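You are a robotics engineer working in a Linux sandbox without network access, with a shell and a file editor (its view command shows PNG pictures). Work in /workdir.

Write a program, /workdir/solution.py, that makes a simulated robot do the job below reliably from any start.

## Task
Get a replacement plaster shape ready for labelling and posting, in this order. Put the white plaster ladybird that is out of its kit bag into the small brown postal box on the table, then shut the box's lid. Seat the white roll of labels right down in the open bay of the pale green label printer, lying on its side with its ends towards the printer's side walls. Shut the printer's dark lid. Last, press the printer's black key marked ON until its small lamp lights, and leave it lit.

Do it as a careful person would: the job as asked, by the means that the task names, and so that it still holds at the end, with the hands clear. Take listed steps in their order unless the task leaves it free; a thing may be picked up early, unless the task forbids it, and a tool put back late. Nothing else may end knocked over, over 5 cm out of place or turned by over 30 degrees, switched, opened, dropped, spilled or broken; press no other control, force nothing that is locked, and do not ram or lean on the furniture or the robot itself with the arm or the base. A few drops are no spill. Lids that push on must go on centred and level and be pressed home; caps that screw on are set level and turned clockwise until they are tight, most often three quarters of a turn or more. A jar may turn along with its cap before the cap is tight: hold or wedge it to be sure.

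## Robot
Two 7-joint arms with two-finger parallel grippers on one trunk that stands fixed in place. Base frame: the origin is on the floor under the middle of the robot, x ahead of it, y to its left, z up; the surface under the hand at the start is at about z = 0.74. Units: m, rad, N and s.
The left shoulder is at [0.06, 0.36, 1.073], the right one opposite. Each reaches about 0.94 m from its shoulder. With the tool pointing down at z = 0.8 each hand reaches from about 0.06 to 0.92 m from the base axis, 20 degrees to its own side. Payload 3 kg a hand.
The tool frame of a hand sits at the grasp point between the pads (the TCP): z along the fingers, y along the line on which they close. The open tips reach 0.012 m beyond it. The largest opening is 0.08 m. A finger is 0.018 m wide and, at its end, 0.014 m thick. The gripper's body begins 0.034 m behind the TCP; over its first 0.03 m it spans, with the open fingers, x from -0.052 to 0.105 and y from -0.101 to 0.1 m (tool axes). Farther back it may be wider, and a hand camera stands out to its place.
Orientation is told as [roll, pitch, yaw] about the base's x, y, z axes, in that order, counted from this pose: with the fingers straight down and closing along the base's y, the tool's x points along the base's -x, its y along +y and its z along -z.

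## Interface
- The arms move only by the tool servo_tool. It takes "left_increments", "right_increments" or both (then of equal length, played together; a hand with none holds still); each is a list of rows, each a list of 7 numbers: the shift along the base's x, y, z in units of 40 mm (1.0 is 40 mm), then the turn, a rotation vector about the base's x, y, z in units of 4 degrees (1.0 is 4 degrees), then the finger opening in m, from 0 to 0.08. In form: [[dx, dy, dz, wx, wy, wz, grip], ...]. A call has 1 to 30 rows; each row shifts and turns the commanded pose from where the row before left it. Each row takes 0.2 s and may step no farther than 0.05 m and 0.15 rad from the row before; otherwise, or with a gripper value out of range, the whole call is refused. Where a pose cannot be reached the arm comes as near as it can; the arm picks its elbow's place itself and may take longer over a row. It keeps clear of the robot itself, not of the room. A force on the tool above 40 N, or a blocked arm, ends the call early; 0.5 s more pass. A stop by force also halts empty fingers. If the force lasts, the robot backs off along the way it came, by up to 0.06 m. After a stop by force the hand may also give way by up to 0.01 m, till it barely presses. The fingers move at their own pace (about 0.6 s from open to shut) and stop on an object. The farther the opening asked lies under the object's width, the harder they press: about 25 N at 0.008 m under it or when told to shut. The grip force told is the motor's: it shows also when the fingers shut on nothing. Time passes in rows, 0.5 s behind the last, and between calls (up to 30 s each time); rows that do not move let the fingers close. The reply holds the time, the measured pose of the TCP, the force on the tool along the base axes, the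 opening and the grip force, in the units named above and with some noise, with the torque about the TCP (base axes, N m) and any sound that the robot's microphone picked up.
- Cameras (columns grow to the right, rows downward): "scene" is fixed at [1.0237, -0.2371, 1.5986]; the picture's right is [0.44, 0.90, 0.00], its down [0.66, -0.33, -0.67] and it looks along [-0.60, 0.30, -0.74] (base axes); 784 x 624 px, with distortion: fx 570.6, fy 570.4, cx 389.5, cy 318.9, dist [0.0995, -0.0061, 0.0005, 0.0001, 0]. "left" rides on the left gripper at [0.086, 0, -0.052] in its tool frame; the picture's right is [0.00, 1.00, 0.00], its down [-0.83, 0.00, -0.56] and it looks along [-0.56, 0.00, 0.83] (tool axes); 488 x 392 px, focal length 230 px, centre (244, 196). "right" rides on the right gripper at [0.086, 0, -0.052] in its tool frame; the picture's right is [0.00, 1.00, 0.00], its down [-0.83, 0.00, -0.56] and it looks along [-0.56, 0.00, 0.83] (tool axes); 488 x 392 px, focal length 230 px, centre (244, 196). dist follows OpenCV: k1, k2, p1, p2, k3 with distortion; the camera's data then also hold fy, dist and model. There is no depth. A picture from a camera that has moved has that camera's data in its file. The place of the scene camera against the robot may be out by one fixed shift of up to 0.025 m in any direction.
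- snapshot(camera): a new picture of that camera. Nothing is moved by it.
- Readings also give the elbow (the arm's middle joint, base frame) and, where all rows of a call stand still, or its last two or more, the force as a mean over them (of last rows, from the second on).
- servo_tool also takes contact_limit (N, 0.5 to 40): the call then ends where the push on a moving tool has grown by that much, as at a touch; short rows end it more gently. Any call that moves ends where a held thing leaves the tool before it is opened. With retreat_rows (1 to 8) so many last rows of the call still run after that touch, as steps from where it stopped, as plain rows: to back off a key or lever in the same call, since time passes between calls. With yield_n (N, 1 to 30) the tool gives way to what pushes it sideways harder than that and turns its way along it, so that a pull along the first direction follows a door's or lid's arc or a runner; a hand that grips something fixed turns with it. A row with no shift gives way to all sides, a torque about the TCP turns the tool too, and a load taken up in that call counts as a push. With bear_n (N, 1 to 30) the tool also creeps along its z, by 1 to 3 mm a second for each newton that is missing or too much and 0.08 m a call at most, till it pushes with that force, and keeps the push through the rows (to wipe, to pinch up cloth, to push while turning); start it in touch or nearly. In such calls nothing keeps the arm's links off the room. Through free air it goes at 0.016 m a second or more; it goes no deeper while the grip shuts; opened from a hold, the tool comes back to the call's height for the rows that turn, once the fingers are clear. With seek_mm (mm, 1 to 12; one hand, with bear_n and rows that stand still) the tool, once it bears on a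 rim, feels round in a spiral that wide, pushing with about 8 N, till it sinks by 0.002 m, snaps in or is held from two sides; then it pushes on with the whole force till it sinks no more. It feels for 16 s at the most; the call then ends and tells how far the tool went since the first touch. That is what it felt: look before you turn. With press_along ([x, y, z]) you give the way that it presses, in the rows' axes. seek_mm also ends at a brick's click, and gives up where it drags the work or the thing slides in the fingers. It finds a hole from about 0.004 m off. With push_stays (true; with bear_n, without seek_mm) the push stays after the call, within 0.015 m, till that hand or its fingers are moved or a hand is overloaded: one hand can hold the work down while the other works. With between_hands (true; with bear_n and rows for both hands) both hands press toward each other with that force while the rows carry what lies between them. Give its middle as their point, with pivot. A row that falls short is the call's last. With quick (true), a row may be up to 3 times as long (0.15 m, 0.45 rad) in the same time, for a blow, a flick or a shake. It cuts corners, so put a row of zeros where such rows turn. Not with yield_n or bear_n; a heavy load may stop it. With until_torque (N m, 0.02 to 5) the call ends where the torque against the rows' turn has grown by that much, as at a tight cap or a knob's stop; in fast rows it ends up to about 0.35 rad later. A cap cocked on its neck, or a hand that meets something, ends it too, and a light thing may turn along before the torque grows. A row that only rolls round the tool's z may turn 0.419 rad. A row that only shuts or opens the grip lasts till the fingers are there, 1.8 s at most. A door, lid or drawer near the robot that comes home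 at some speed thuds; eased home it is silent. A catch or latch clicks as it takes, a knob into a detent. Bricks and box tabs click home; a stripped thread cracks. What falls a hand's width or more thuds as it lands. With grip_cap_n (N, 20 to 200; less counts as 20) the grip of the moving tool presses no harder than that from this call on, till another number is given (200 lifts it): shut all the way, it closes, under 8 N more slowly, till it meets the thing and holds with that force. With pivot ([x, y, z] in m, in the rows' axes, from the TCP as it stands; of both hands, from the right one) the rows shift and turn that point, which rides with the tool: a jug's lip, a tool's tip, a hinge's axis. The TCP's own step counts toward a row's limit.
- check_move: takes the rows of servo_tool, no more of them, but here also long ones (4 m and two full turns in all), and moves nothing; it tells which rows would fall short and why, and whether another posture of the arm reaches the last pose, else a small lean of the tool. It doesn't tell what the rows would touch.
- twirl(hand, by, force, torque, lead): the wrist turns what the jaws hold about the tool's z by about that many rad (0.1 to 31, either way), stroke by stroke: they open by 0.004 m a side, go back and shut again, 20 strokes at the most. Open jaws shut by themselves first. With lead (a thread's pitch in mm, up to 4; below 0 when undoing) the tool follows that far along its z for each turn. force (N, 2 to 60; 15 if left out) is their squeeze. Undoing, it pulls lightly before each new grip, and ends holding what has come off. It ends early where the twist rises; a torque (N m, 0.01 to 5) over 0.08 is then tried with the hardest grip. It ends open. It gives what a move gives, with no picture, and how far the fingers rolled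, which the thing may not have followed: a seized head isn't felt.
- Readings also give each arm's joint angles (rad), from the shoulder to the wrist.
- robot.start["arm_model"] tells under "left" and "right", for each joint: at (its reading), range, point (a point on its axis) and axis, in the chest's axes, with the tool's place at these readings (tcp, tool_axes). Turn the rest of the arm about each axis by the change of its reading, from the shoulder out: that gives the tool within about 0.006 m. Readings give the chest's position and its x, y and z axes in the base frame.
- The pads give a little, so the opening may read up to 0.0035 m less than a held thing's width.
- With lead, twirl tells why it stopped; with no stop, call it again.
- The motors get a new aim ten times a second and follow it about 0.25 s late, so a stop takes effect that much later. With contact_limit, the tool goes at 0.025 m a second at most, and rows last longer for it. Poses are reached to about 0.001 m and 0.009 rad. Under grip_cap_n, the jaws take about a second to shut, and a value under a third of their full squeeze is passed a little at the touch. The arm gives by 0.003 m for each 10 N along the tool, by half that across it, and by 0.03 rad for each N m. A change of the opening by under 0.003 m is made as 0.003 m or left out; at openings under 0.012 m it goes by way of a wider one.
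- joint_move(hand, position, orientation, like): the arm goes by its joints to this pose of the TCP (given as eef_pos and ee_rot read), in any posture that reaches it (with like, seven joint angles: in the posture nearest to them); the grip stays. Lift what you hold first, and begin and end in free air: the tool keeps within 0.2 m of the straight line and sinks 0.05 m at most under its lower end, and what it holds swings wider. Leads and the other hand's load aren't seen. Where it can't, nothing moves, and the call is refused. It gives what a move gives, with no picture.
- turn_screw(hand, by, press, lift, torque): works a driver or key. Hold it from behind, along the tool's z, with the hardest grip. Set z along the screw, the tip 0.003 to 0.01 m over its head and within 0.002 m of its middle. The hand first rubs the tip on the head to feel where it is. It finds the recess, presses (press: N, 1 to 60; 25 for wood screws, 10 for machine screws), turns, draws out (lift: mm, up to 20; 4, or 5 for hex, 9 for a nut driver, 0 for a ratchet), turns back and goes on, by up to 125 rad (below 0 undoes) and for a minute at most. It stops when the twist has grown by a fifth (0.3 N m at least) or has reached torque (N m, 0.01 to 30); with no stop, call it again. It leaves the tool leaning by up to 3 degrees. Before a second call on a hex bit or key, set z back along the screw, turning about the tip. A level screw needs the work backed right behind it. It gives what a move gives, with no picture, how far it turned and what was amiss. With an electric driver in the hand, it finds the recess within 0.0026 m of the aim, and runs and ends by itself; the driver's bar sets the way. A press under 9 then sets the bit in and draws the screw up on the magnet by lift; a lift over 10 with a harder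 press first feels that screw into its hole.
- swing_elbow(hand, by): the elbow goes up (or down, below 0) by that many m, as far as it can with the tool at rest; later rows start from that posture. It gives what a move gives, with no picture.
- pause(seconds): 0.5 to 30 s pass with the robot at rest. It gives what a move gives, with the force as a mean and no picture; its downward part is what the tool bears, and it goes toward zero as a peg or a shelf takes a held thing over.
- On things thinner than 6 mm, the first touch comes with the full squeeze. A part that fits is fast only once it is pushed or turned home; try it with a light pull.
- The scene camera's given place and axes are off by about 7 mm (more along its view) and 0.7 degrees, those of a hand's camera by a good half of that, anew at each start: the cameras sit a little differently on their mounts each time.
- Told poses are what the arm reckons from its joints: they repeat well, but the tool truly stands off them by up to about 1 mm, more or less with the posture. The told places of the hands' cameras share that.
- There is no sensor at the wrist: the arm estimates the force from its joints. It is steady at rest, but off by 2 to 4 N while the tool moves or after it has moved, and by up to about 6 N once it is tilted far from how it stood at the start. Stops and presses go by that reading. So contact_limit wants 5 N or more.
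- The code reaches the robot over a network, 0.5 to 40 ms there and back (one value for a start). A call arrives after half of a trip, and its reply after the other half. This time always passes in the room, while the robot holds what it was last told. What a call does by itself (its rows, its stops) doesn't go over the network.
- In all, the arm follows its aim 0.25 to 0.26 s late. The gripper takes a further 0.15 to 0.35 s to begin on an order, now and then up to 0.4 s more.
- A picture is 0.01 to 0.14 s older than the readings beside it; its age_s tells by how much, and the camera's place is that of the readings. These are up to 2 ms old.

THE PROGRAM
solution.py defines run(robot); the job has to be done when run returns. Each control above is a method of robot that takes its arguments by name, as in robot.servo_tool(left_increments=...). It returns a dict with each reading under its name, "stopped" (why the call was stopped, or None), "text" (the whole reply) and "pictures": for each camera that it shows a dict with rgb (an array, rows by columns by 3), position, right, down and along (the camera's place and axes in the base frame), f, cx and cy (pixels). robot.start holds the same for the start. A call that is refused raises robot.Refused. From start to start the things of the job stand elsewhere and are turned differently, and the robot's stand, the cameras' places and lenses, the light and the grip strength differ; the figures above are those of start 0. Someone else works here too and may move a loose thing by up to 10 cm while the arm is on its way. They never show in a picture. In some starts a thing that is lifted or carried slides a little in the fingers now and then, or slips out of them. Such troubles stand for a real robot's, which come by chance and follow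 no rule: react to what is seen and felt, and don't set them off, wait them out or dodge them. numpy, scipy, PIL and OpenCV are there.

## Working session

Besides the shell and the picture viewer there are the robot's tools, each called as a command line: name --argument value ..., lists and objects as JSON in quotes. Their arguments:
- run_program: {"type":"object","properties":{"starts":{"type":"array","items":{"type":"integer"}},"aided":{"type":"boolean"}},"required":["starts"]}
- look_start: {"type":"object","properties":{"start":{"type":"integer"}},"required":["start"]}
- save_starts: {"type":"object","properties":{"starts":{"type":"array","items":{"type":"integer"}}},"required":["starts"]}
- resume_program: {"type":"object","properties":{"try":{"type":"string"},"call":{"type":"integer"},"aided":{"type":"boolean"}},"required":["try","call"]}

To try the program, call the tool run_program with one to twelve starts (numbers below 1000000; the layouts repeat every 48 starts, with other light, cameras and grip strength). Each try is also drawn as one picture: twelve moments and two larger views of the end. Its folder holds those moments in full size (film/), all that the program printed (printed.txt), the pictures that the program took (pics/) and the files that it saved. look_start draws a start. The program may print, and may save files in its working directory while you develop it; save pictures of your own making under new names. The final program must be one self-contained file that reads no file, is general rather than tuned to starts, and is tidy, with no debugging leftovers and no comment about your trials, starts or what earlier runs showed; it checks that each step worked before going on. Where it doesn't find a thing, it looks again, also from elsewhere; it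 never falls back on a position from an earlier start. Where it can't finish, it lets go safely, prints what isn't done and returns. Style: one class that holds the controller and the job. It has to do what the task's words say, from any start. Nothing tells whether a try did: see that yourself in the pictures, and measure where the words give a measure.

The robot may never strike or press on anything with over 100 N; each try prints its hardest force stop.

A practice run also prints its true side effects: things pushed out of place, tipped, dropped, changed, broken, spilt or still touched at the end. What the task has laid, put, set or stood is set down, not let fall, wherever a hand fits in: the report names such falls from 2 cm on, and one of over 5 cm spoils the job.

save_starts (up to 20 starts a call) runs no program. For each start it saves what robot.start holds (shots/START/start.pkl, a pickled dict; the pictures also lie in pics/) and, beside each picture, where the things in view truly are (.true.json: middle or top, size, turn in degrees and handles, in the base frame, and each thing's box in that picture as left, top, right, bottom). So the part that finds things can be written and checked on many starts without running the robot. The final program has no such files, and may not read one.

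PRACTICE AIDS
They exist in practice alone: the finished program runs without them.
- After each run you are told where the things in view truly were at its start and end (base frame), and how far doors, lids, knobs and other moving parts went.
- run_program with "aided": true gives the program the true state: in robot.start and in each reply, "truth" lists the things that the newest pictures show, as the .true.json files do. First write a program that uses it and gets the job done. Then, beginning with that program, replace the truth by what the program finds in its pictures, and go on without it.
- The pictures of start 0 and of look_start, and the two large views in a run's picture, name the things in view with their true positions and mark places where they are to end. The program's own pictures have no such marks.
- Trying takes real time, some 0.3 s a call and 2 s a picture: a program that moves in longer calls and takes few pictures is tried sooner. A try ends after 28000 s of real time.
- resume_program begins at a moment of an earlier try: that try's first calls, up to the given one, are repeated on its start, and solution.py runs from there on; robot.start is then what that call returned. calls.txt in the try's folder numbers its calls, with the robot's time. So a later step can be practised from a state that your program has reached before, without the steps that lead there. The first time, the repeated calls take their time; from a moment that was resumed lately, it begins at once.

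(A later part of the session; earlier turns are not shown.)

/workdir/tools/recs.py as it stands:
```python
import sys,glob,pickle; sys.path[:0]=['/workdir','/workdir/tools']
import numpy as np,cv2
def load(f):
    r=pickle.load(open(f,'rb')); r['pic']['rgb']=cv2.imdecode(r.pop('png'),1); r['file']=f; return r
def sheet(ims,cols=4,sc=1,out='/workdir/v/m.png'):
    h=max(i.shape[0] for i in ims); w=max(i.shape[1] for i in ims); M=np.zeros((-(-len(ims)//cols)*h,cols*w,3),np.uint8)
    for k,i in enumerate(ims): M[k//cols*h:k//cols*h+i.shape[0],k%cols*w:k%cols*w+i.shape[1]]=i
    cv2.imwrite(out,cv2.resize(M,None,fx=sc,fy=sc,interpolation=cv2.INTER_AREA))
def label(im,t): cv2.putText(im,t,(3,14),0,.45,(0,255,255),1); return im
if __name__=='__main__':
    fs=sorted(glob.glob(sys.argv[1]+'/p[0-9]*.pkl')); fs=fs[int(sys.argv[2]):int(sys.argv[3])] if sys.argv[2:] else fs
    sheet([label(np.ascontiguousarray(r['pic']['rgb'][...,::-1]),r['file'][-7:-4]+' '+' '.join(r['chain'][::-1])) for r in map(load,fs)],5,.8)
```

View /workdir/v/m.png

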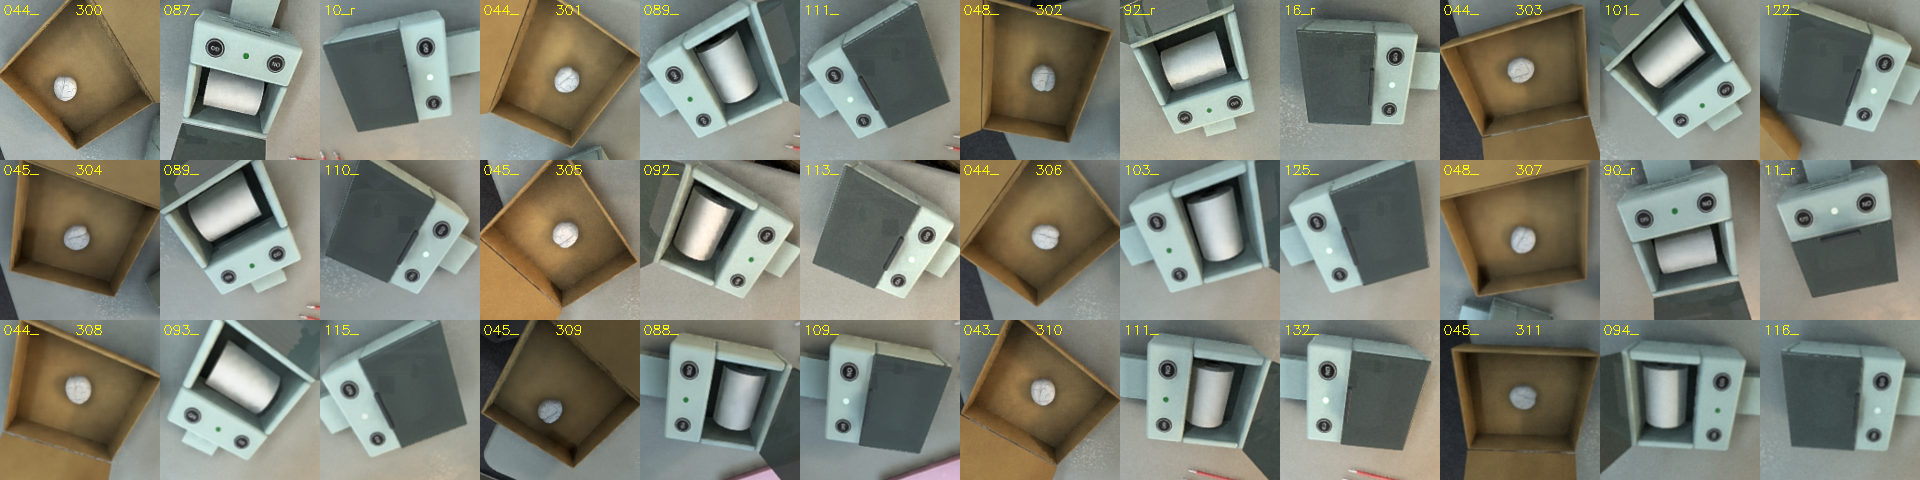

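run_program --starts '[312,313,314,315,316,317,318,319,320,321,322,323]'

```text
start 312: the program ran to its end; ended at 182 s after 95 calls; force stops 0; side effects: none; picture: runs/029_start312/film.png
truly, at the start (base frame, m): plaster ladybird middle [0.835, 0.224, 0.746], turned 177.0 degrees; postal box top [0.424, -0.035, 0.743], turned -171.0 degrees; postal box lid middle [0.442, -0.148, 0.845], turned to 130.0 degrees (shut 0.0, open 130.0); label roll middle [0.721, 0.318, 0.764], turned 25.0 degrees; label roll bay top [0.738, 0.153, 0.752], turned 32.0 degrees; printer lid middle [0.71, 0.197, 0.848], turned to 110.0 degrees (shut 0.0, open 110.0); printer power key middle [0.741, 0.09, 0.81], slid to -0.0 (shut 0.0, open 0.002); ink pad lid middle [0.797, -0.415, 0.755], turned to -0.0 degrees (shut 0.0, open 165.0); ink pad middle [0.799, -0.417, 0.747], turned -135.0 degrees; rubber stamp middle [0.891, -0.353, 0.779], turned -135.0 degrees; postal box middle [0.424, -0.035, 0.762], turned -171.0 degrees; printer print key middle [0.792, 0.122, 0.81], slid to -0.0 (shut 0.0, open 0.002); label printer middle [0.76, 0.118, 0.775], turned 32.0 degrees
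truly, at the end (base frame, m): postal box lid middle [0.422, -0.023, 0.785], turned to -0.0 degrees (shut 0.0, open 130.0); label roll middle [0.742, 0.145, 0.776], turned 32.0 degrees; printer lid middle [0.737, 0.153, 0.813], turned to -0.0 degrees (shut 0.0, open 110.0); printer power key middle [0.741, 0.09, 0.81], slid to -0.0 (shut 0.0, open 0.002)
truly, parts that move: postal box lid turns from 0 (shut) to 130 (open) degrees: 130 at the start, -0 to 130 on the way, -0 at the end; printer lid turns from 0 (shut) to 110 (open) degrees: 110 at the start, -0 to 110 on the way, -0 at the end; printer power key slides from 0 (shut) to 2 (open) mm: -0 at the start, -0 to 1.2 on the way, -0 at the end; ink pad lid turns from 0 (shut) to 165 (open) degrees: -0 at the start, -0 to -0 on the way, -0 at the end; printer print key slides from 0 (shut) to 2 (open) mm: -0 at the start, -0 to -0 on the way, -0 at the end; blue paint lid turns from 0 (shut) to 150 (open) degrees: -0 at the start, -0 to -0 on the way, -0 at the end; peach paint lid turns from 0 (shut) to 150 (open) degrees: -0 at the start, -0 to -0 on the way, -0 at the end; pink paint lid turns from 0 (shut) to 150 (open) degrees: -0 at the start, -0 to -0 on the way, -0 at the end
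Done: find the things
Done: put the ladybird into the box
Done: shut the box
Done: seat the roll in the printer
Done: shut the printer
Done: switch the printer on

start 313: the program ran to its end; ended at 198 s after 97 calls; force stops 0; side effects: none; picture: runs/029_start313/film.png
truly, at the start (base frame, m): plaster ladybird middle [0.872, 0.172, 0.746], turned 4.0 degrees; postal box top [0.455, -0.158, 0.743], turned -59.0 degrees; postal box lid middle [0.554, -0.099, 0.845], turned to 130.0 degrees (shut 0.0, open 130.0); label roll middle [0.644, 0.047, 0.764], turned -21.0 degrees; printer lid middle [0.765, -0.237, 0.848], turned to 110.0 degrees (shut 0.0, open 110.0); printer power key middle [0.773, -0.126, 0.81], slid to -0.0 (shut 0.0, open 0.002); postal box middle [0.455, -0.158, 0.762], turned -59.0 degrees; printer print key middle [0.714, -0.138, 0.81], slid to -0.0 (shut 0.0, open 0.002); blue paint lid middle [0.937, 0.26, 0.774], turned to -0.0 degrees (shut 0.0, open 150.0); pink paint lid middle [0.83, 0.372, 0.756], turned to -0.0 degrees (shut 0.0, open 150.0); peach paint lid middle [0.907, 0.296, 0.756], turned to -0.0 degrees (shut 0.0, open 150.0); plaster heart ring middle [0.866, 0.355, 0.747], turned -134.0 degrees; label printer middle [0.746, -0.145, 0.775], turned -169.0 degrees; crimson and blue paint strip middle [0.951, 0.271, 0.766], turned -138.0 degrees; self-seal flap middle [0.905, 0.321, 0.749], turned to 0.0 degrees (shut 0.0, open 165.0); ring painting kit middle [0.87, 0.361, 0.749], turned -137.0 degrees
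truly, at the end (base frame, m): postal box top [0.455, -0.159, 0.743], turned -59.0 degrees; postal box lid middle [0.448, -0.164, 0.785], turned to -0.0 degrees (shut 0.0, open 130.0); label roll middle [0.755, -0.189, 0.776], turned -169.0 degrees; printer lid middle [0.758, -0.186, 0.813], turned to -0.0 degrees (shut 0.0, open 110.0); printer power key middle [0.775, -0.125, 0.81], slid to -0.0 (shut 0.0, open 0.002)
truly, parts that move: postal box lid turns from 0 (shut) to 130 (open) degrees: 130 at the start, -0 to 130 on the way, -0 at the end; printer lid turns from 0 (shut) to 110 (open) degrees: 110 at the start, -0 to 110 on the way, -0 at the end; printer power key slides from 0 (shut) to 2 (open) mm: -0 at the start, -0 to 1.2 on the way, -0 at the end; printer print key slides from 0 (shut) to 2 (open) mm: -0 at the start, -0 to -0 on the way, -0 at the end; blue paint lid turns from 0 (shut) to 150 (open) degrees: -0 at the start, -0 to -0 on the way, -0 at the end; pink paint lid turns from 0 (shut) to 150 (open) degrees: -0 at the start, -0 to -0 on the way, -0 at the end; peach paint lid turns from 0 (shut) to 150 (open) degrees: -0 at the start, -0 to -0 on the way, -0 at the end; self-seal flap turns from 0 (shut) to 165 (open) degrees: 0 at the start, 0 to 0 on the way, 0 at the end
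Done: find the things
Done: put the ladybird into the box
Done: shut the box
Done: seat the roll in the printer
Done: shut the printer
Done: switch the printer on

start 314: the program ran to its end; ended at 208 s after 108 calls; force stops 0; side effects: none; picture: runs/029_start314/film.png
truly, at the start (base frame, m): plaster ladybird middle [0.694, 0.169, 0.746], turned 25.0 degrees; postal box top [0.537, -0.113, 0.743], turned 110.0 degrees; postal box lid middle [0.429, -0.153, 0.845], turned to 130.0 degrees (shut 0.0, open 130.0); label roll middle [0.883, 0.132, 0.764], turned -8.0 degrees; label roll bay top [0.85, -0.174, 0.752], turned -178.0 degrees; printer lid middle [0.852, -0.227, 0.848], turned to 110.0 degrees (shut 0.0, open 110.0); printer power key middle [0.878, -0.118, 0.81], slid to -0.0 (shut 0.0, open 0.002); postal box middle [0.537, -0.113, 0.762], turned 110.0 degrees; printer print key middle [0.818, -0.12, 0.81], slid to -0.0 (shut 0.0, open 0.002); ink pad lid middle [0.832, -0.45, 0.755], turned to -0.0 degrees (shut 0.0, open 165.0); ink pad middle [0.834, -0.453, 0.747], turned -135.0 degrees
truly, at the end (base frame, m): postal box top [0.538, -0.113, 0.743], turned 110.0 degrees; postal box lid middle [0.546, -0.11, 0.785], turned to -0.0 degrees (shut 0.0, open 130.0); label roll middle [0.852, -0.178, 0.776], turned -177.0 degrees; printer lid middle [0.844, -0.176, 0.813], turned to -0.0 degrees (shut 0.0, open 110.0); printer power key middle [0.874, -0.121, 0.81], slid to -0.0 (shut 0.0, open 0.002)
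truly, parts that move: postal box lid turns from 0 (shut) to 130 (open) degrees: 130 at the start, -0 to 130 on the way, -0 at the end; printer lid turns from 0 (shut) to 110 (open) degrees: 110 at the start, -0 to 110 on the way, -0 at the end; printer power key slides from 0 (shut) to 2 (open) mm: -0 at the start, -0 to 1.2 on the way, -0 at the end; printer print key slides from 0 (shut) to 2 (open) mm: -0 at the start, -0 to -0 on the way, -0 at the end; ink pad lid turns from 0 (shut) to 165 (open) degrees: -0 at the start, -0 to -0 on the way, -0 at the end; blue paint lid turns from 0 (shut) to 150 (open) degrees: -0 at the start, -0 to -0 on the way, -0 at the end; peach paint lid turns from 0 (shut) to 150 (open) degrees: -0 at the start, -0 to -0 on the way, -0 at the end; self-seal flap turns from 0 (shut) to 165 (open) degrees: 0 at the start, 0 to 0 on the way, 0 at the end
Done: find the things
Done: put the ladybird into the box
Done: shut the box
Done: seat the roll in the printer
Done: shut the printer
Done: switch the printer on

start 315: the program ran to its end; ended at 181 s after 95 calls; force stops 0; side effects: none; picture: runs/029_start315/film.png
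truly, at the start (base frame, m): plaster ladybird middle [0.783, 0.328, 0.746], turned 92.0 degrees; postal box top [0.477, -0.099, 0.743], turned 123.0 degrees; postal box lid middle [0.379, -0.161, 0.845], turned to 130.0 degrees (shut 0.0, open 130.0); label roll middle [0.704, 0.239, 0.764], turned -108.0 degrees; printer lid middle [0.572, 0.162, 0.848], turned to 110.0 degrees (shut 0.0, open 110.0); printer power key middle [0.573, 0.05, 0.81], slid to -0.0 (shut 0.0, open 0.002); postal box middle [0.477, -0.099, 0.762], turned 123.0 degrees; printer print key middle [0.63, 0.067, 0.81], slid to -0.0 (shut 0.0, open 0.002); label printer middle [0.598, 0.071, 0.775], turned 16.0 degrees
truly, at the end (base frame, m): postal box top [0.48, -0.098, 0.743], turned 122.0 degrees; postal box lid middle [0.487, -0.094, 0.785], turned to -0.0 degrees (shut 0.0, open 130.0); label roll middle [0.589, 0.102, 0.776], turned -164.0 degrees; printer lid middle [0.586, 0.111, 0.813], turned to -0.0 degrees (shut 0.0, open 110.0); printer power key middle [0.573, 0.05, 0.81], slid to -0.0 (shut 0.0, open 0.002)
truly, parts that move: postal box lid turns from 0 (shut) to 130 (open) degrees: 130 at the start, -0 to 130 on the way, -0 at the end; printer lid turns from 0 (shut) to 110 (open) degrees: 110 at the start, -0 to 110 on the way, -0 at the end; printer power key slides from 0 (shut) to 2 (open) mm: -0 at the start, -0 to 1.3 on the way, -0 at the end; printer print key slides from 0 (shut) to 2 (open) mm: -0 at the start, -0 to -0 on the way, -0 at the end; self-seal flap turns from 0 (shut) to 165 (open) degrees: 0 at the start, 0 to 0 on the way, 0 at the end; red paint lid turns from 0 (shut) to 150 (open) degrees: -0 at the start, -0 to -0 on the way, -0 at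 the end; crimson paint lid turns from 0 (shut) to 150 (open) degrees: -0 at the start, -0 to -0 on the way, -0 at the end; pink paint lid turns from 0 (shut) to 150 (open) degrees: -0 at the start, -0 to -0 on the way, -0 at the end
Done: find the things
Done: put the ladybird into the box
Done: shut the box
Done: seat the roll in the printer
Done: shut the printer
Done: switch the printer on

start 316: the program ran to its end; ended at 179 s after 94 calls; force stops 0; side effects: none; picture: runs/029_start316/film.png
truly, at the start (base frame, m): plaster ladybird middle [0.71, 0.257, 0.746], turned 61.0 degrees; postal box top [0.442, -0.117, 0.743], turned -77.0 degrees; postal box lid middle [0.554, -0.091, 0.845], turned to 130.0 degrees (shut 0.0, open 130.0); label roll middle [0.822, 0.059, 0.764], turned -54.0 degrees; printer lid middle [0.586, 0.091, 0.848], turned to 110.0 degrees (shut 0.0, open 110.0); printer power key middle [0.59, -0.021, 0.81], slid to -0.0 (shut 0.0, open 0.002); postal box middle [0.442, -0.117, 0.762], turned -77.0 degrees; printer print key middle [0.647, -0.002, 0.81], slid to -0.0 (shut 0.0, open 0.002); label printer middle [0.615, 0.001, 0.775], turned 18.0 degrees
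truly, at the end (base frame, m): postal box top [0.437, -0.118, 0.743], turned -77.0 degrees; postal box lid middle [0.429, -0.12, 0.785], turned to -0.0 degrees (shut 0.0, open 130.0); printer lid middle [0.605, 0.042, 0.813], turned to -0.0 degrees (shut 0.0, open 110.0); printer power key middle [0.592, -0.02, 0.81], slid to -0.0 (shut 0.0, open 0.002)
truly, parts that move: postal box lid turns from 0 (shut) to 130 (open) degrees: 130 at the start, -0 to 130 on the way, -0 at the end; printer lid turns from 0 (shut) to 110 (open) degrees: 110 at the start, -0 to 110 on the way, -0 at the end; printer power key slides from 0 (shut) to 2 (open) mm: -0 at the start, -0 to 1.2 on the way, -0 at the end; printer print key slides from 0 (shut) to 2 (open) mm: -0 at the start, -0 to -0 on the way, -0 at the end; blue paint lid turns from 0 (shut) to 150 (open) degrees: -0 at the start, -0 to -0 on the way, -0 at the end; pink paint lid turns from 0 (shut) to 150 (open) degrees: -0 at the start, -0 to -0 on the way, -0 at the end; crimson paint lid turns from 0 (shut) to 150 (open) degrees: -0 at the start, -0 to -0 on the way, -0 at the end; self-seal flap turns from 0 (shut) to 165 (open) degrees: 0 at the start, 0 to 0 on the way, 0 at the end
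Done: find the things
Done: put the ladybird into the box
Done: shut the box
Done: seat the roll in the printer
Done: shut the printer
Done: switch the printer on

start 317: the program ran to its end; ended at 190 s after 93 calls; force stops 0; side effects: none; picture: runs/029_start317/film.png
truly, at the start (base frame, m): plaster ladybird middle [0.64, 0.175, 0.746], turned -42.0 degrees; postal box top [0.422, -0.056, 0.743], turned -176.0 degrees; postal box lid middle [0.431, -0.171, 0.845], turned to 130.0 degrees (shut 0.0, open 130.0); label roll middle [0.735, 0.03, 0.764], turned -66.0 degrees; label roll bay top [0.741, -0.132, 0.752], turned -131.0 degrees; printer lid middle [0.78, -0.166, 0.848], turned to 110.0 degrees (shut 0.0, open 110.0); printer power key middle [0.719, -0.073, 0.81], slid to -0.0 (shut 0.0, open 0.002); printer print key middle [0.68, -0.118, 0.81], slid to -0.0 (shut 0.0, open 0.002); label printer middle [0.71, -0.104, 0.775], turned -131.0 degrees; postal box middle [0.422, -0.056, 0.762], turned -176.0 degrees
truly, at the end (base frame, m): postal box lid middle [0.421, -0.043, 0.785], turned to -0.0 degrees (shut 0.0, open 130.0); label roll middle [0.738, -0.128, 0.776], turned -131.0 degrees; printer lid middle [0.741, -0.132, 0.813], turned to -0.0 degrees (shut 0.0, open 110.0); printer power key middle [0.72, -0.073, 0.81], slid to -0.0 (shut 0.0, open 0.002)
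truly, parts that move: postal box lid turns from 0 (shut) to 130 (open) degrees: 130 at the start, -0 to 130 on the way, -0 at the end; printer lid turns from 0 (shut) to 110 (open) degrees: 110 at the start, -0 to 110 on the way, -0 at the end; printer power key slides from 0 (shut) to 2 (open) mm: -0 at the start, -0 to 1.3 on the way, -0 at the end; printer print key slides from 0 (shut) to 2 (open) mm: -0 at the start, -0 to -0 on the way, -0 at the end; kitchen scale tare button slides from 0 (shut) to 2 (open) mm: -0 at the start, -0 to -0 on the way, -0 at the end; self-seal flap turns from 0 (shut) to 165 (open) degrees: 0 at the start, 0 to 0 on the way, 0 at the end; blue paint lid turns from 0 (shut) to 150 (open) degrees: -0 at the start, -0 to -0 on the way, -0 at the end; ink pad lid turns from 0 (shut) to 165 (open) degrees: -0 at the start, -0 to -0 on the way, -0 at the end
Done: find the things
Done: put the ladybird into the box
Done: shut the box
Done: seat the roll in the printer
Done: shut the printer
Done: switch the printer on

start 318: the program ran to its end; ended at 194 s after 93 calls; force stops 0; side effects: none; picture: runs/029_start318/film.png
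truly, at the start (base frame, m): plaster ladybird middle [0.861, 0.232, 0.746], turned 127.0 degrees; postal box top [0.42, -0.04, 0.743], turned -14.0 degrees; postal box lid middle [0.447, 0.072, 0.845], turned to 130.0 degrees (shut 0.0, open 130.0); label roll middle [0.758, 0.255, 0.764], turned 37.0 degrees; label roll bay top [0.673, -0.028, 0.752], turned 152.0 degrees; printer lid middle [0.648, -0.074, 0.848], turned to 110.0 degrees (shut 0.0, open 110.0); printer power key middle [0.725, 0.007, 0.81], slid to -0.0 (shut 0.0, open 0.002); printer print key middle [0.672, 0.035, 0.81], slid to -0.0 (shut 0.0, open 0.002); label printer middle [0.692, 0.009, 0.775], turned 152.0 degrees; postal box middle [0.42, -0.04, 0.762], turned -14.0 degrees
truly, at the end (base frame, m): postal box lid middle [0.418, -0.048, 0.785], turned to -0.0 degrees (shut 0.0, open 130.0); printer lid middle [0.673, -0.028, 0.813], turned to -0.0 degrees (shut 0.0, open 110.0); printer power key middle [0.725, 0.007, 0.81], slid to -0.0 (shut 0.0, open 0.002)
truly, parts that move: postal box lid turns from 0 (shut) to 130 (open) degrees: 130 at the start, -0 to 130 on the way, -0 at the end; printer lid turns from 0 (shut) to 110 (open) degrees: 110 at the start, -0 to 110 on the way, -0 at the end; printer power key slides from 0 (shut) to 2 (open) mm: -0 at the start, -0 to 1.3 on the way, -0 at the end; printer print key slides from 0 (shut) to 2 (open) mm: -0 at the start, -0 to -0 on the way, -0 at the end; blue paint lid turns from 0 (shut) to 150 (open) degrees: -0 at the start, -0 to -0 on the way, -0 at the end; peach paint lid turns from 0 (shut) to 150 (open) degrees: -0 at the start, -0 to -0 on the way, -0 at the end; kitchen scale tare button slides from 0 (shut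) to 2 (open) mm: -0 at the start, -0 to -0 on the way, -0 at the end; pink paint lid turns from 0 (shut) to 150 (open) degrees: -0 at the start, -0 to -0 on the way, -0 at the end
Done: find the things
Done: put the ladybird into the box
Done: shut the box
Done: seat the roll in the printer
Done: shut the printer
Done: switch the printer on

start 319: the program ran to its end; ended at 191 s after 92 calls; force stops 0; side effects: none; picture: runs/029_start319/film.png
truly, at the start (base frame, m): plaster ladybird middle [0.617, 0.29, 0.746], turned -132.0 degrees; postal box top [0.457, -0.124, 0.743], turned -105.0 degrees; postal box lid middle [0.568, -0.154, 0.845], turned to 130.0 degrees (shut 0.0, open 130.0); label roll middle [0.602, 0.119, 0.764], turned 46.0 degrees; label roll bay top [0.608, -0.005, 0.752], turned 57.0 degrees; printer lid middle [0.564, 0.024, 0.848], turned to 110.0 degrees (shut 0.0, open 110.0); printer power key middle [0.638, -0.06, 0.81], slid to -0.0 (shut 0.0, open 0.002); ink pad lid middle [0.726, -0.486, 0.755], turned to -0.0 degrees (shut 0.0, open 165.0); rubber stamp middle [0.82, -0.424, 0.779], turned -135.0 degrees; ink pad middle [0.728, -0.488, 0.747], turned -135.0 degrees; printer print key middle [0.671, -0.01, 0.81], slid to -0.0 (shut 0.0, open 0.002); plaster heart ring middle [0.759, 0.391, 0.747], turned -134.0 degrees; postal box middle [0.457, -0.124, 0.762], turned -105.0 degrees; ring painting kit middle [0.763, 0.397, 0.749], turned -137.0 degrees; red and pink paint strip middle [0.738, 0.418, 0.748], turned -142.0 degrees; crimson and blue paint strip middle [0.845, 0.307, 0.766], turned -138.0 degrees
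truly, at the end (base frame, m): plaster ladybird middle [0.446, -0.119, 0.75], turned -151.0 degrees; postal box top [0.453, -0.123, 0.743], turned -105.0 degrees; postal box lid middle [0.445, -0.121, 0.785], turned to -0.0 degrees (shut 0.0, open 130.0); label roll middle [0.614, -0.007, 0.776], turned 57.0 degrees; label roll bay top [0.609, -0.004, 0.752], turned 57.0 degrees; printer lid middle [0.608, -0.004, 0.813], turned to -0.0 degrees (shut 0.0, open 110.0); printer power key middle [0.638, -0.06, 0.81], slid to -0.0 (shut 0.0, open 0.002)
truly, parts that move: postal box lid turns from 0 (shut) to 130 (open) degrees: 130 at the start, -0 to 130 on the way, -0 at the end; printer lid turns from 0 (shut) to 110 (open) degrees: 110 at the start, -0 to 110 on the way, -0 at the end; printer power key slides from 0 (shut) to 2 (open) mm: -0 at the start, -0 to 1.2 on the way, -0 at the end; ink pad lid turns from 0 (shut) to 165 (open) degrees: -0 at the start, -0 to -0 on the way, -0 at the end; printer print key slides from 0 (shut) to 2 (open) mm: -0 at the start, -0 to -0 on the way, -0 at the end; kitchen scale tare button slides from 0 (shut) to 2 (open) mm: -0 at the start, -0 to -0 on the way, -0 at the end; peach paint lid turns from 0 (shut) to 150 (open) degrees: -0 at the start, -0 to -0 on the way, -0 at the end; self-seal flap turns from 0 (shut) to 165 (open) degrees: 0 at the start, 0 to 0 on the way, 0 at the end
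Done: find the things
Done: put the ladybird into the box
Done: shut the box
Done: seat the roll in the printer
Done: shut the printer
Done: switch the printer on

start 320: the program ran to its end; ended at 185 s after 92 calls; force stops 0; side effects: none; picture: runs/029_start320/film.png
truly, at the start (base frame, m): plaster ladybird middle [0.576, 0.201, 0.746], turned -158.0 degrees; postal box top [0.411, -0.036, 0.743], turned 45.0 degrees; postal box lid middle [0.33, 0.046, 0.845], turned to 130.0 degrees (shut 0.0, open 130.0); label roll middle [0.773, 0.158, 0.764], turned -59.0 degrees; label roll bay top [0.659, -0.01, 0.752], turned -5.0 degrees; printer lid middle [0.663, 0.042, 0.848], turned to 110.0 degrees (shut 0.0, open 110.0); printer power key middle [0.624, -0.062, 0.81], slid to -0.0 (shut 0.0, open 0.002); printer print key middle [0.683, -0.068, 0.81], slid to -0.0 (shut 0.0, open 0.002); postal box middle [0.411, -0.036, 0.762], turned 45.0 degrees; label printer middle [0.655, -0.052, 0.775], turned -5.0 degrees; pink paint lid middle [0.759, 0.443, 0.756], turned to -0.0 degrees (shut 0.0, open 150.0)
truly, at the end (base frame, m): postal box lid middle [0.417, -0.042, 0.785], turned to -0.0 degrees (shut 0.0, open 130.0); printer lid middle [0.659, -0.01, 0.813], turned to -0.0 degrees (shut 0.0, open 110.0); printer power key middle [0.624, -0.062, 0.81], slid to -0.0 (shut 0.0, open 0.002)
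truly, parts that move: postal box lid turns from 0 (shut) to 130 (open) degrees: 130 at the start, -0 to 130 on the way, -0 at the end; printer lid turns from 0 (shut) to 110 (open) degrees: 110 at the start, -0 to 110 on the way, -0 at the end; printer power key slides from 0 (shut) to 2 (open) mm: -0 at the start, -0 to 1.1 on the way, -0 at the end; printer print key slides from 0 (shut) to 2 (open) mm: -0 at the start, -0 to -0 on the way, -0 at the end; pink paint lid turns from 0 (shut) to 150 (open) degrees: -0 at the start, -0 to -0 on the way, -0 at the end; kitchen scale tare button slides from 0 (shut) to 2 (open) mm: -0 at the start, -0 to -0 on the way, -0 at the end; blue paint lid turns from 0 (shut) to 150 (open) degrees: -0 at the start, -0 to -0 on the way, -0 at the end; self-seal flap turns from 0 (shut) to 165 (open) degrees: 0 at the start, 0 to 0 on the way, 0 at the end
Done: find the things
Done: put the ladybird into the box
Done: shut the box
Done: seat the roll in the printer
Done: shut the printer
Done: switch the printer on

start 321: the program ran to its end; ended at 248 s after 123 calls; force stops 0; side effects: none; picture: runs/029_start321/film.png
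truly, at the start (base frame, m): plaster ladybird middle [0.63, 0.204, 0.746], turned 103.0 degrees; postal box top [0.479, -0.124, 0.743], turned -129.0 degrees; postal box lid middle [0.568, -0.197, 0.845], turned to 130.0 degrees (shut 0.0, open 130.0); label roll middle [0.867, 0.034, 0.764], turned 93.0 degrees; label roll bay top [0.795, -0.152, 0.752], turned -109.0 degrees; printer lid middle [0.845, -0.169, 0.848], turned to 110.0 degrees (shut 0.0, open 110.0); printer power key middle [0.753, -0.105, 0.81], slid to -0.0 (shut 0.0, open 0.002); postal box middle [0.479, -0.124, 0.762], turned -129.0 degrees; printer print key middle [0.733, -0.162, 0.81], slid to -0.0 (shut 0.0, open 0.002)
truly, at the end (base frame, m): postal box top [0.476, -0.121, 0.743], turned -129.0 degrees; postal box lid middle [0.47, -0.116, 0.785], turned to -0.0 degrees (shut 0.0, open 130.0); label roll middle [0.79, -0.152, 0.776], turned 70.0 degrees; printer lid middle [0.794, -0.154, 0.813], turned to -0.0 degrees (shut 0.0, open 110.0); printer power key middle [0.752, -0.106, 0.81], slid to -0.0 (shut 0.0, open 0.002)
truly, parts that move: postal box lid turns from 0 (shut) to 130 (open) degrees: 130 at the start, -0 to 130 on the way, -0 at the end; printer lid turns from 0 (shut) to 110 (open) degrees: 110 at the start, -0 to 110 on the way, -0 at the end; printer power key slides from 0 (shut) to 2 (open) mm: -0 at the start, -0 to 1.2 on the way, -0 at the end; printer print key slides from 0 (shut) to 2 (open) mm: -0 at the start, -0 to -0 on the way, -0 at the end; kitchen scale tare button slides from 0 (shut) to 2 (open) mm: -0 at the start, -0 to -0 on the way, -0 at the end; blue paint lid turns from 0 (shut) to 150 (open) degrees: -0 at the start, -0 to -0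 on the way, -0 at the end; pink paint lid turns from 0 (shut) to 150 (open) degrees: -0 at the start, -0 to -0 on the way, -0 at the end; self-seal flap turns from 0 (shut) to 165 (open) degrees: 0 at the start, 0 to 0 on the way, 0 at the end
Done: find the things
Done: put the ladybird into the box
Done: shut the box
Done: seat the roll in the printer
Done: shut the printer
Done: switch the printer on

start 322: the program ran to its end; ended at 177 s after 80 calls; force stops 0; side effects: none; picture: runs/029_start322/film.png
truly, at the start (base frame, m): plaster ladybird middle [0.679, 0.066, 0.746], turned 110.0 degrees; postal box top [0.463, -0.153, 0.743], turned -103.0 degrees; postal box lid middle [0.575, -0.18, 0.845], turned to 130.0 degrees (shut 0.0, open 130.0); label roll middle [0.906, 0.072, 0.764], turned -67.0 degrees; label roll bay top [0.818, -0.032, 0.752], turned -105.0 degrees; printer lid middle [0.869, -0.046, 0.848], turned to 110.0 degrees (shut 0.0, open 110.0); printer power key middle [0.773, 0.011, 0.81], slid to -0.0 (shut 0.0, open 0.002); postal box middle [0.463, -0.153, 0.762], turned -103.0 degrees; printer print key middle [0.757, -0.047, 0.81], slid to -0.0 (shut 0.0, open 0.002)
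truly, at the end (base frame, m): postal box top [0.462, -0.153, 0.743], turned -104.0 degrees; postal box lid middle [0.454, -0.151, 0.785], turned to -0.0 degrees (shut 0.0, open 130.0); label roll middle [0.911, 0.079, 0.772], turned -21.0 degrees; label roll bay top [0.818, -0.032, 0.752], turned -105.0 degrees; printer lid middle [0.869, -0.046, 0.848], turned to 110.0 degrees (shut 0.0, open 110.0); printer power key middle [0.773, 0.011, 0.81], slid to -0.0 (shut 0.0, open 0.002)
truly, parts that move: postal box lid turns from 0 (shut) to 130 (open) degrees: 130 at the start, -0 to 130 on the way, -0 at the end; printer lid turns from 0 (shut) to 110 (open) degrees: 110 at the start, 110 to 110 on the way, 110 at the end; printer power key slides from 0 (shut) to 2 (open) mm: -0 at the start, -0 to -0 on the way, -0 at the end; printer print key slides from 0 (shut) to 2 (open) mm: -0 at the start, -0 to -0 on the way, -0 at the end; self-seal flap turns from 0 (shut) to 165 (open) degrees: 0 at the start, 0 to 0 on the way, 0 at the end; blue paint lid turns from 0 (shut) to 150 (open) degrees: -0 at the start, -0 to -0 on the way, -0 at the end; peach paint lid turns from 0 (shut) to 150 (open) degrees: -0 at the start, -0 to -0 on the way, -0 at the end; crimson paint lid turns from 0 (shut) to 150 (open) degrees: -0 at the start, -0 to -0 on the way, -0 at the end
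Done: find the things
Done: put the ladybird into the box
Done: shut the box
The roll slipped out of the fingers.
Stopped: no hand can get at the roll where it lies. Not done: seat the roll in the printer; shut the printer; switch the printer on.

start 323: the program ran to its end; ended at 199 s after 98 calls; force stops 0; side effects: none; picture: runs/029_start323/film.png
truly, at the start (base frame, m): plaster ladybird middle [0.78, 0.165, 0.746], turned -23.0 degrees; postal box top [0.37, -0.149, 0.743], turned 39.0 degrees; postal box lid middle [0.298, -0.059, 0.845], turned to 130.0 degrees (shut 0.0, open 130.0); label roll middle [0.772, -0.057, 0.764], turned -160.0 degrees; label roll bay top [0.829, -0.222, 0.752], turned -60.0 degrees; printer lid middle [0.874, -0.196, 0.848], turned to 110.0 degrees (shut 0.0, open 110.0); printer power key middle [0.766, -0.223, 0.81], slid to -0.0 (shut 0.0, open 0.002); printer print key middle [0.796, -0.275, 0.81], slid to -0.0 (shut 0.0, open 0.002)
truly, at the end (base frame, m): postal box top [0.37, -0.15, 0.743], turned 39.0 degrees; postal box lid middle [0.376, -0.157, 0.785], turned to -0.0 degrees (shut 0.0, open 130.0); label roll middle [0.829, -0.218, 0.776], turned -59.0 degrees; printer lid middle [0.826, -0.221, 0.813], turned to -0.0 degrees (shut 0.0, open 110.0); printer power key middle [0.763, -0.224, 0.81], slid to -0.0 (shut 0.0, open 0.002)
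truly, parts that move: postal box lid turns from 0 (shut) to 130 (open) degrees: 130 at the start, -0 to 130 on the way, -0 at the end; printer lid turns from 0 (shut) to 110 (open) degrees: 110 at the start, -0 to 110 on the way, -0 at the end; printer power key slides from 0 (shut) to 2 (open) mm: -0 at the start, -0 to 1.3 on the way, -0 at the end; printer print key slides from 0 (shut) to 2 (open) mm: -0 at the start, -0 to -0 on the way, -0 at the end; crimson paint lid turns from 0 (shut) to 150 (open) degrees: -0 at the start, -0 to -0 on the way, -0 at the end; self-seal flap turns from 0 (shut) to 165 (open) degrees: 0 at the start, 0 to 0 on the way, 0 at the end; kitchen scale tare button slides from 0 (shut) to 2 (open) mm: -0 at the start, -0 to -0 on the way, -0 at the end; peach paint lid turns from 0 (shut) to 150 (open) degrees: -0 at the start, -0 to -0 on the way, -0 at the end
Done: find the things
Done: put the ladybird into the box
Done: shut the box
Done: seat the roll in the printer
Done: shut the printer
Done: switch the printer on
```

```bash
cd /workdir; OMP_NUM_THREADS=1 OPENBLAS_NUM_THREADS=1 python3 tools/verify.py 029; cp v/m.png v/ver029.png; ls runs/029_start322/pics/*.png | xargs -n1 basename | tr '\n' ' '; tail -30 runs/029_start322/calls.txt | tr '\n' ';'
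```

```text
000_left.png 000_right.png 000_scene.png 003_right.png 006_right.png 010_left.png 012_left.png 015_left.png 017_left.png 019_left.png 022_left.png 024_left.png 028_left.png 033_left.png 043_left.png 045_left.png 049_right.png 062_right.png 064_right.png 068_left.png 071_left.png 074_left.png 083_left.png 085_left.png 089_right.png 091_right.png 095_left.png 097_left.png 100_left.png 51 107.2 s snapshot;52 110.2 s servo_tool;53 114.5 s servo_tool;54 114.6 s snapshot;55 121.7 s servo_tool;56 121.8 s snapshot;57 124.4 s servo_tool;58 126.0 s servo_tool;59 126.0 s snapshot;60 127.7 s servo_tool;61 128.6 s servo_tool;62 137.2 s servo_tool;63 139.8 s servo_tool;64 145.7 s servo_tool;65 145.8 s snapshot;66 147.2 s servo_tool;67 147.2 s snapshot;68 150.7 s servo_tool;69 154.0 s servo_tool;70 154.0 s snapshot;71 156.7 s servo_tool;72 156.7 s snapshot;73 160.4 s servo_tool;74 162.9 s servo_tool;75 162.9 s snapshot;76 164.8 s servo_tool;77 164.9 s snapshot;78 171.7 s servo_tool;79 171.8 s snapshot;80 176.9 s servo_tool;
```

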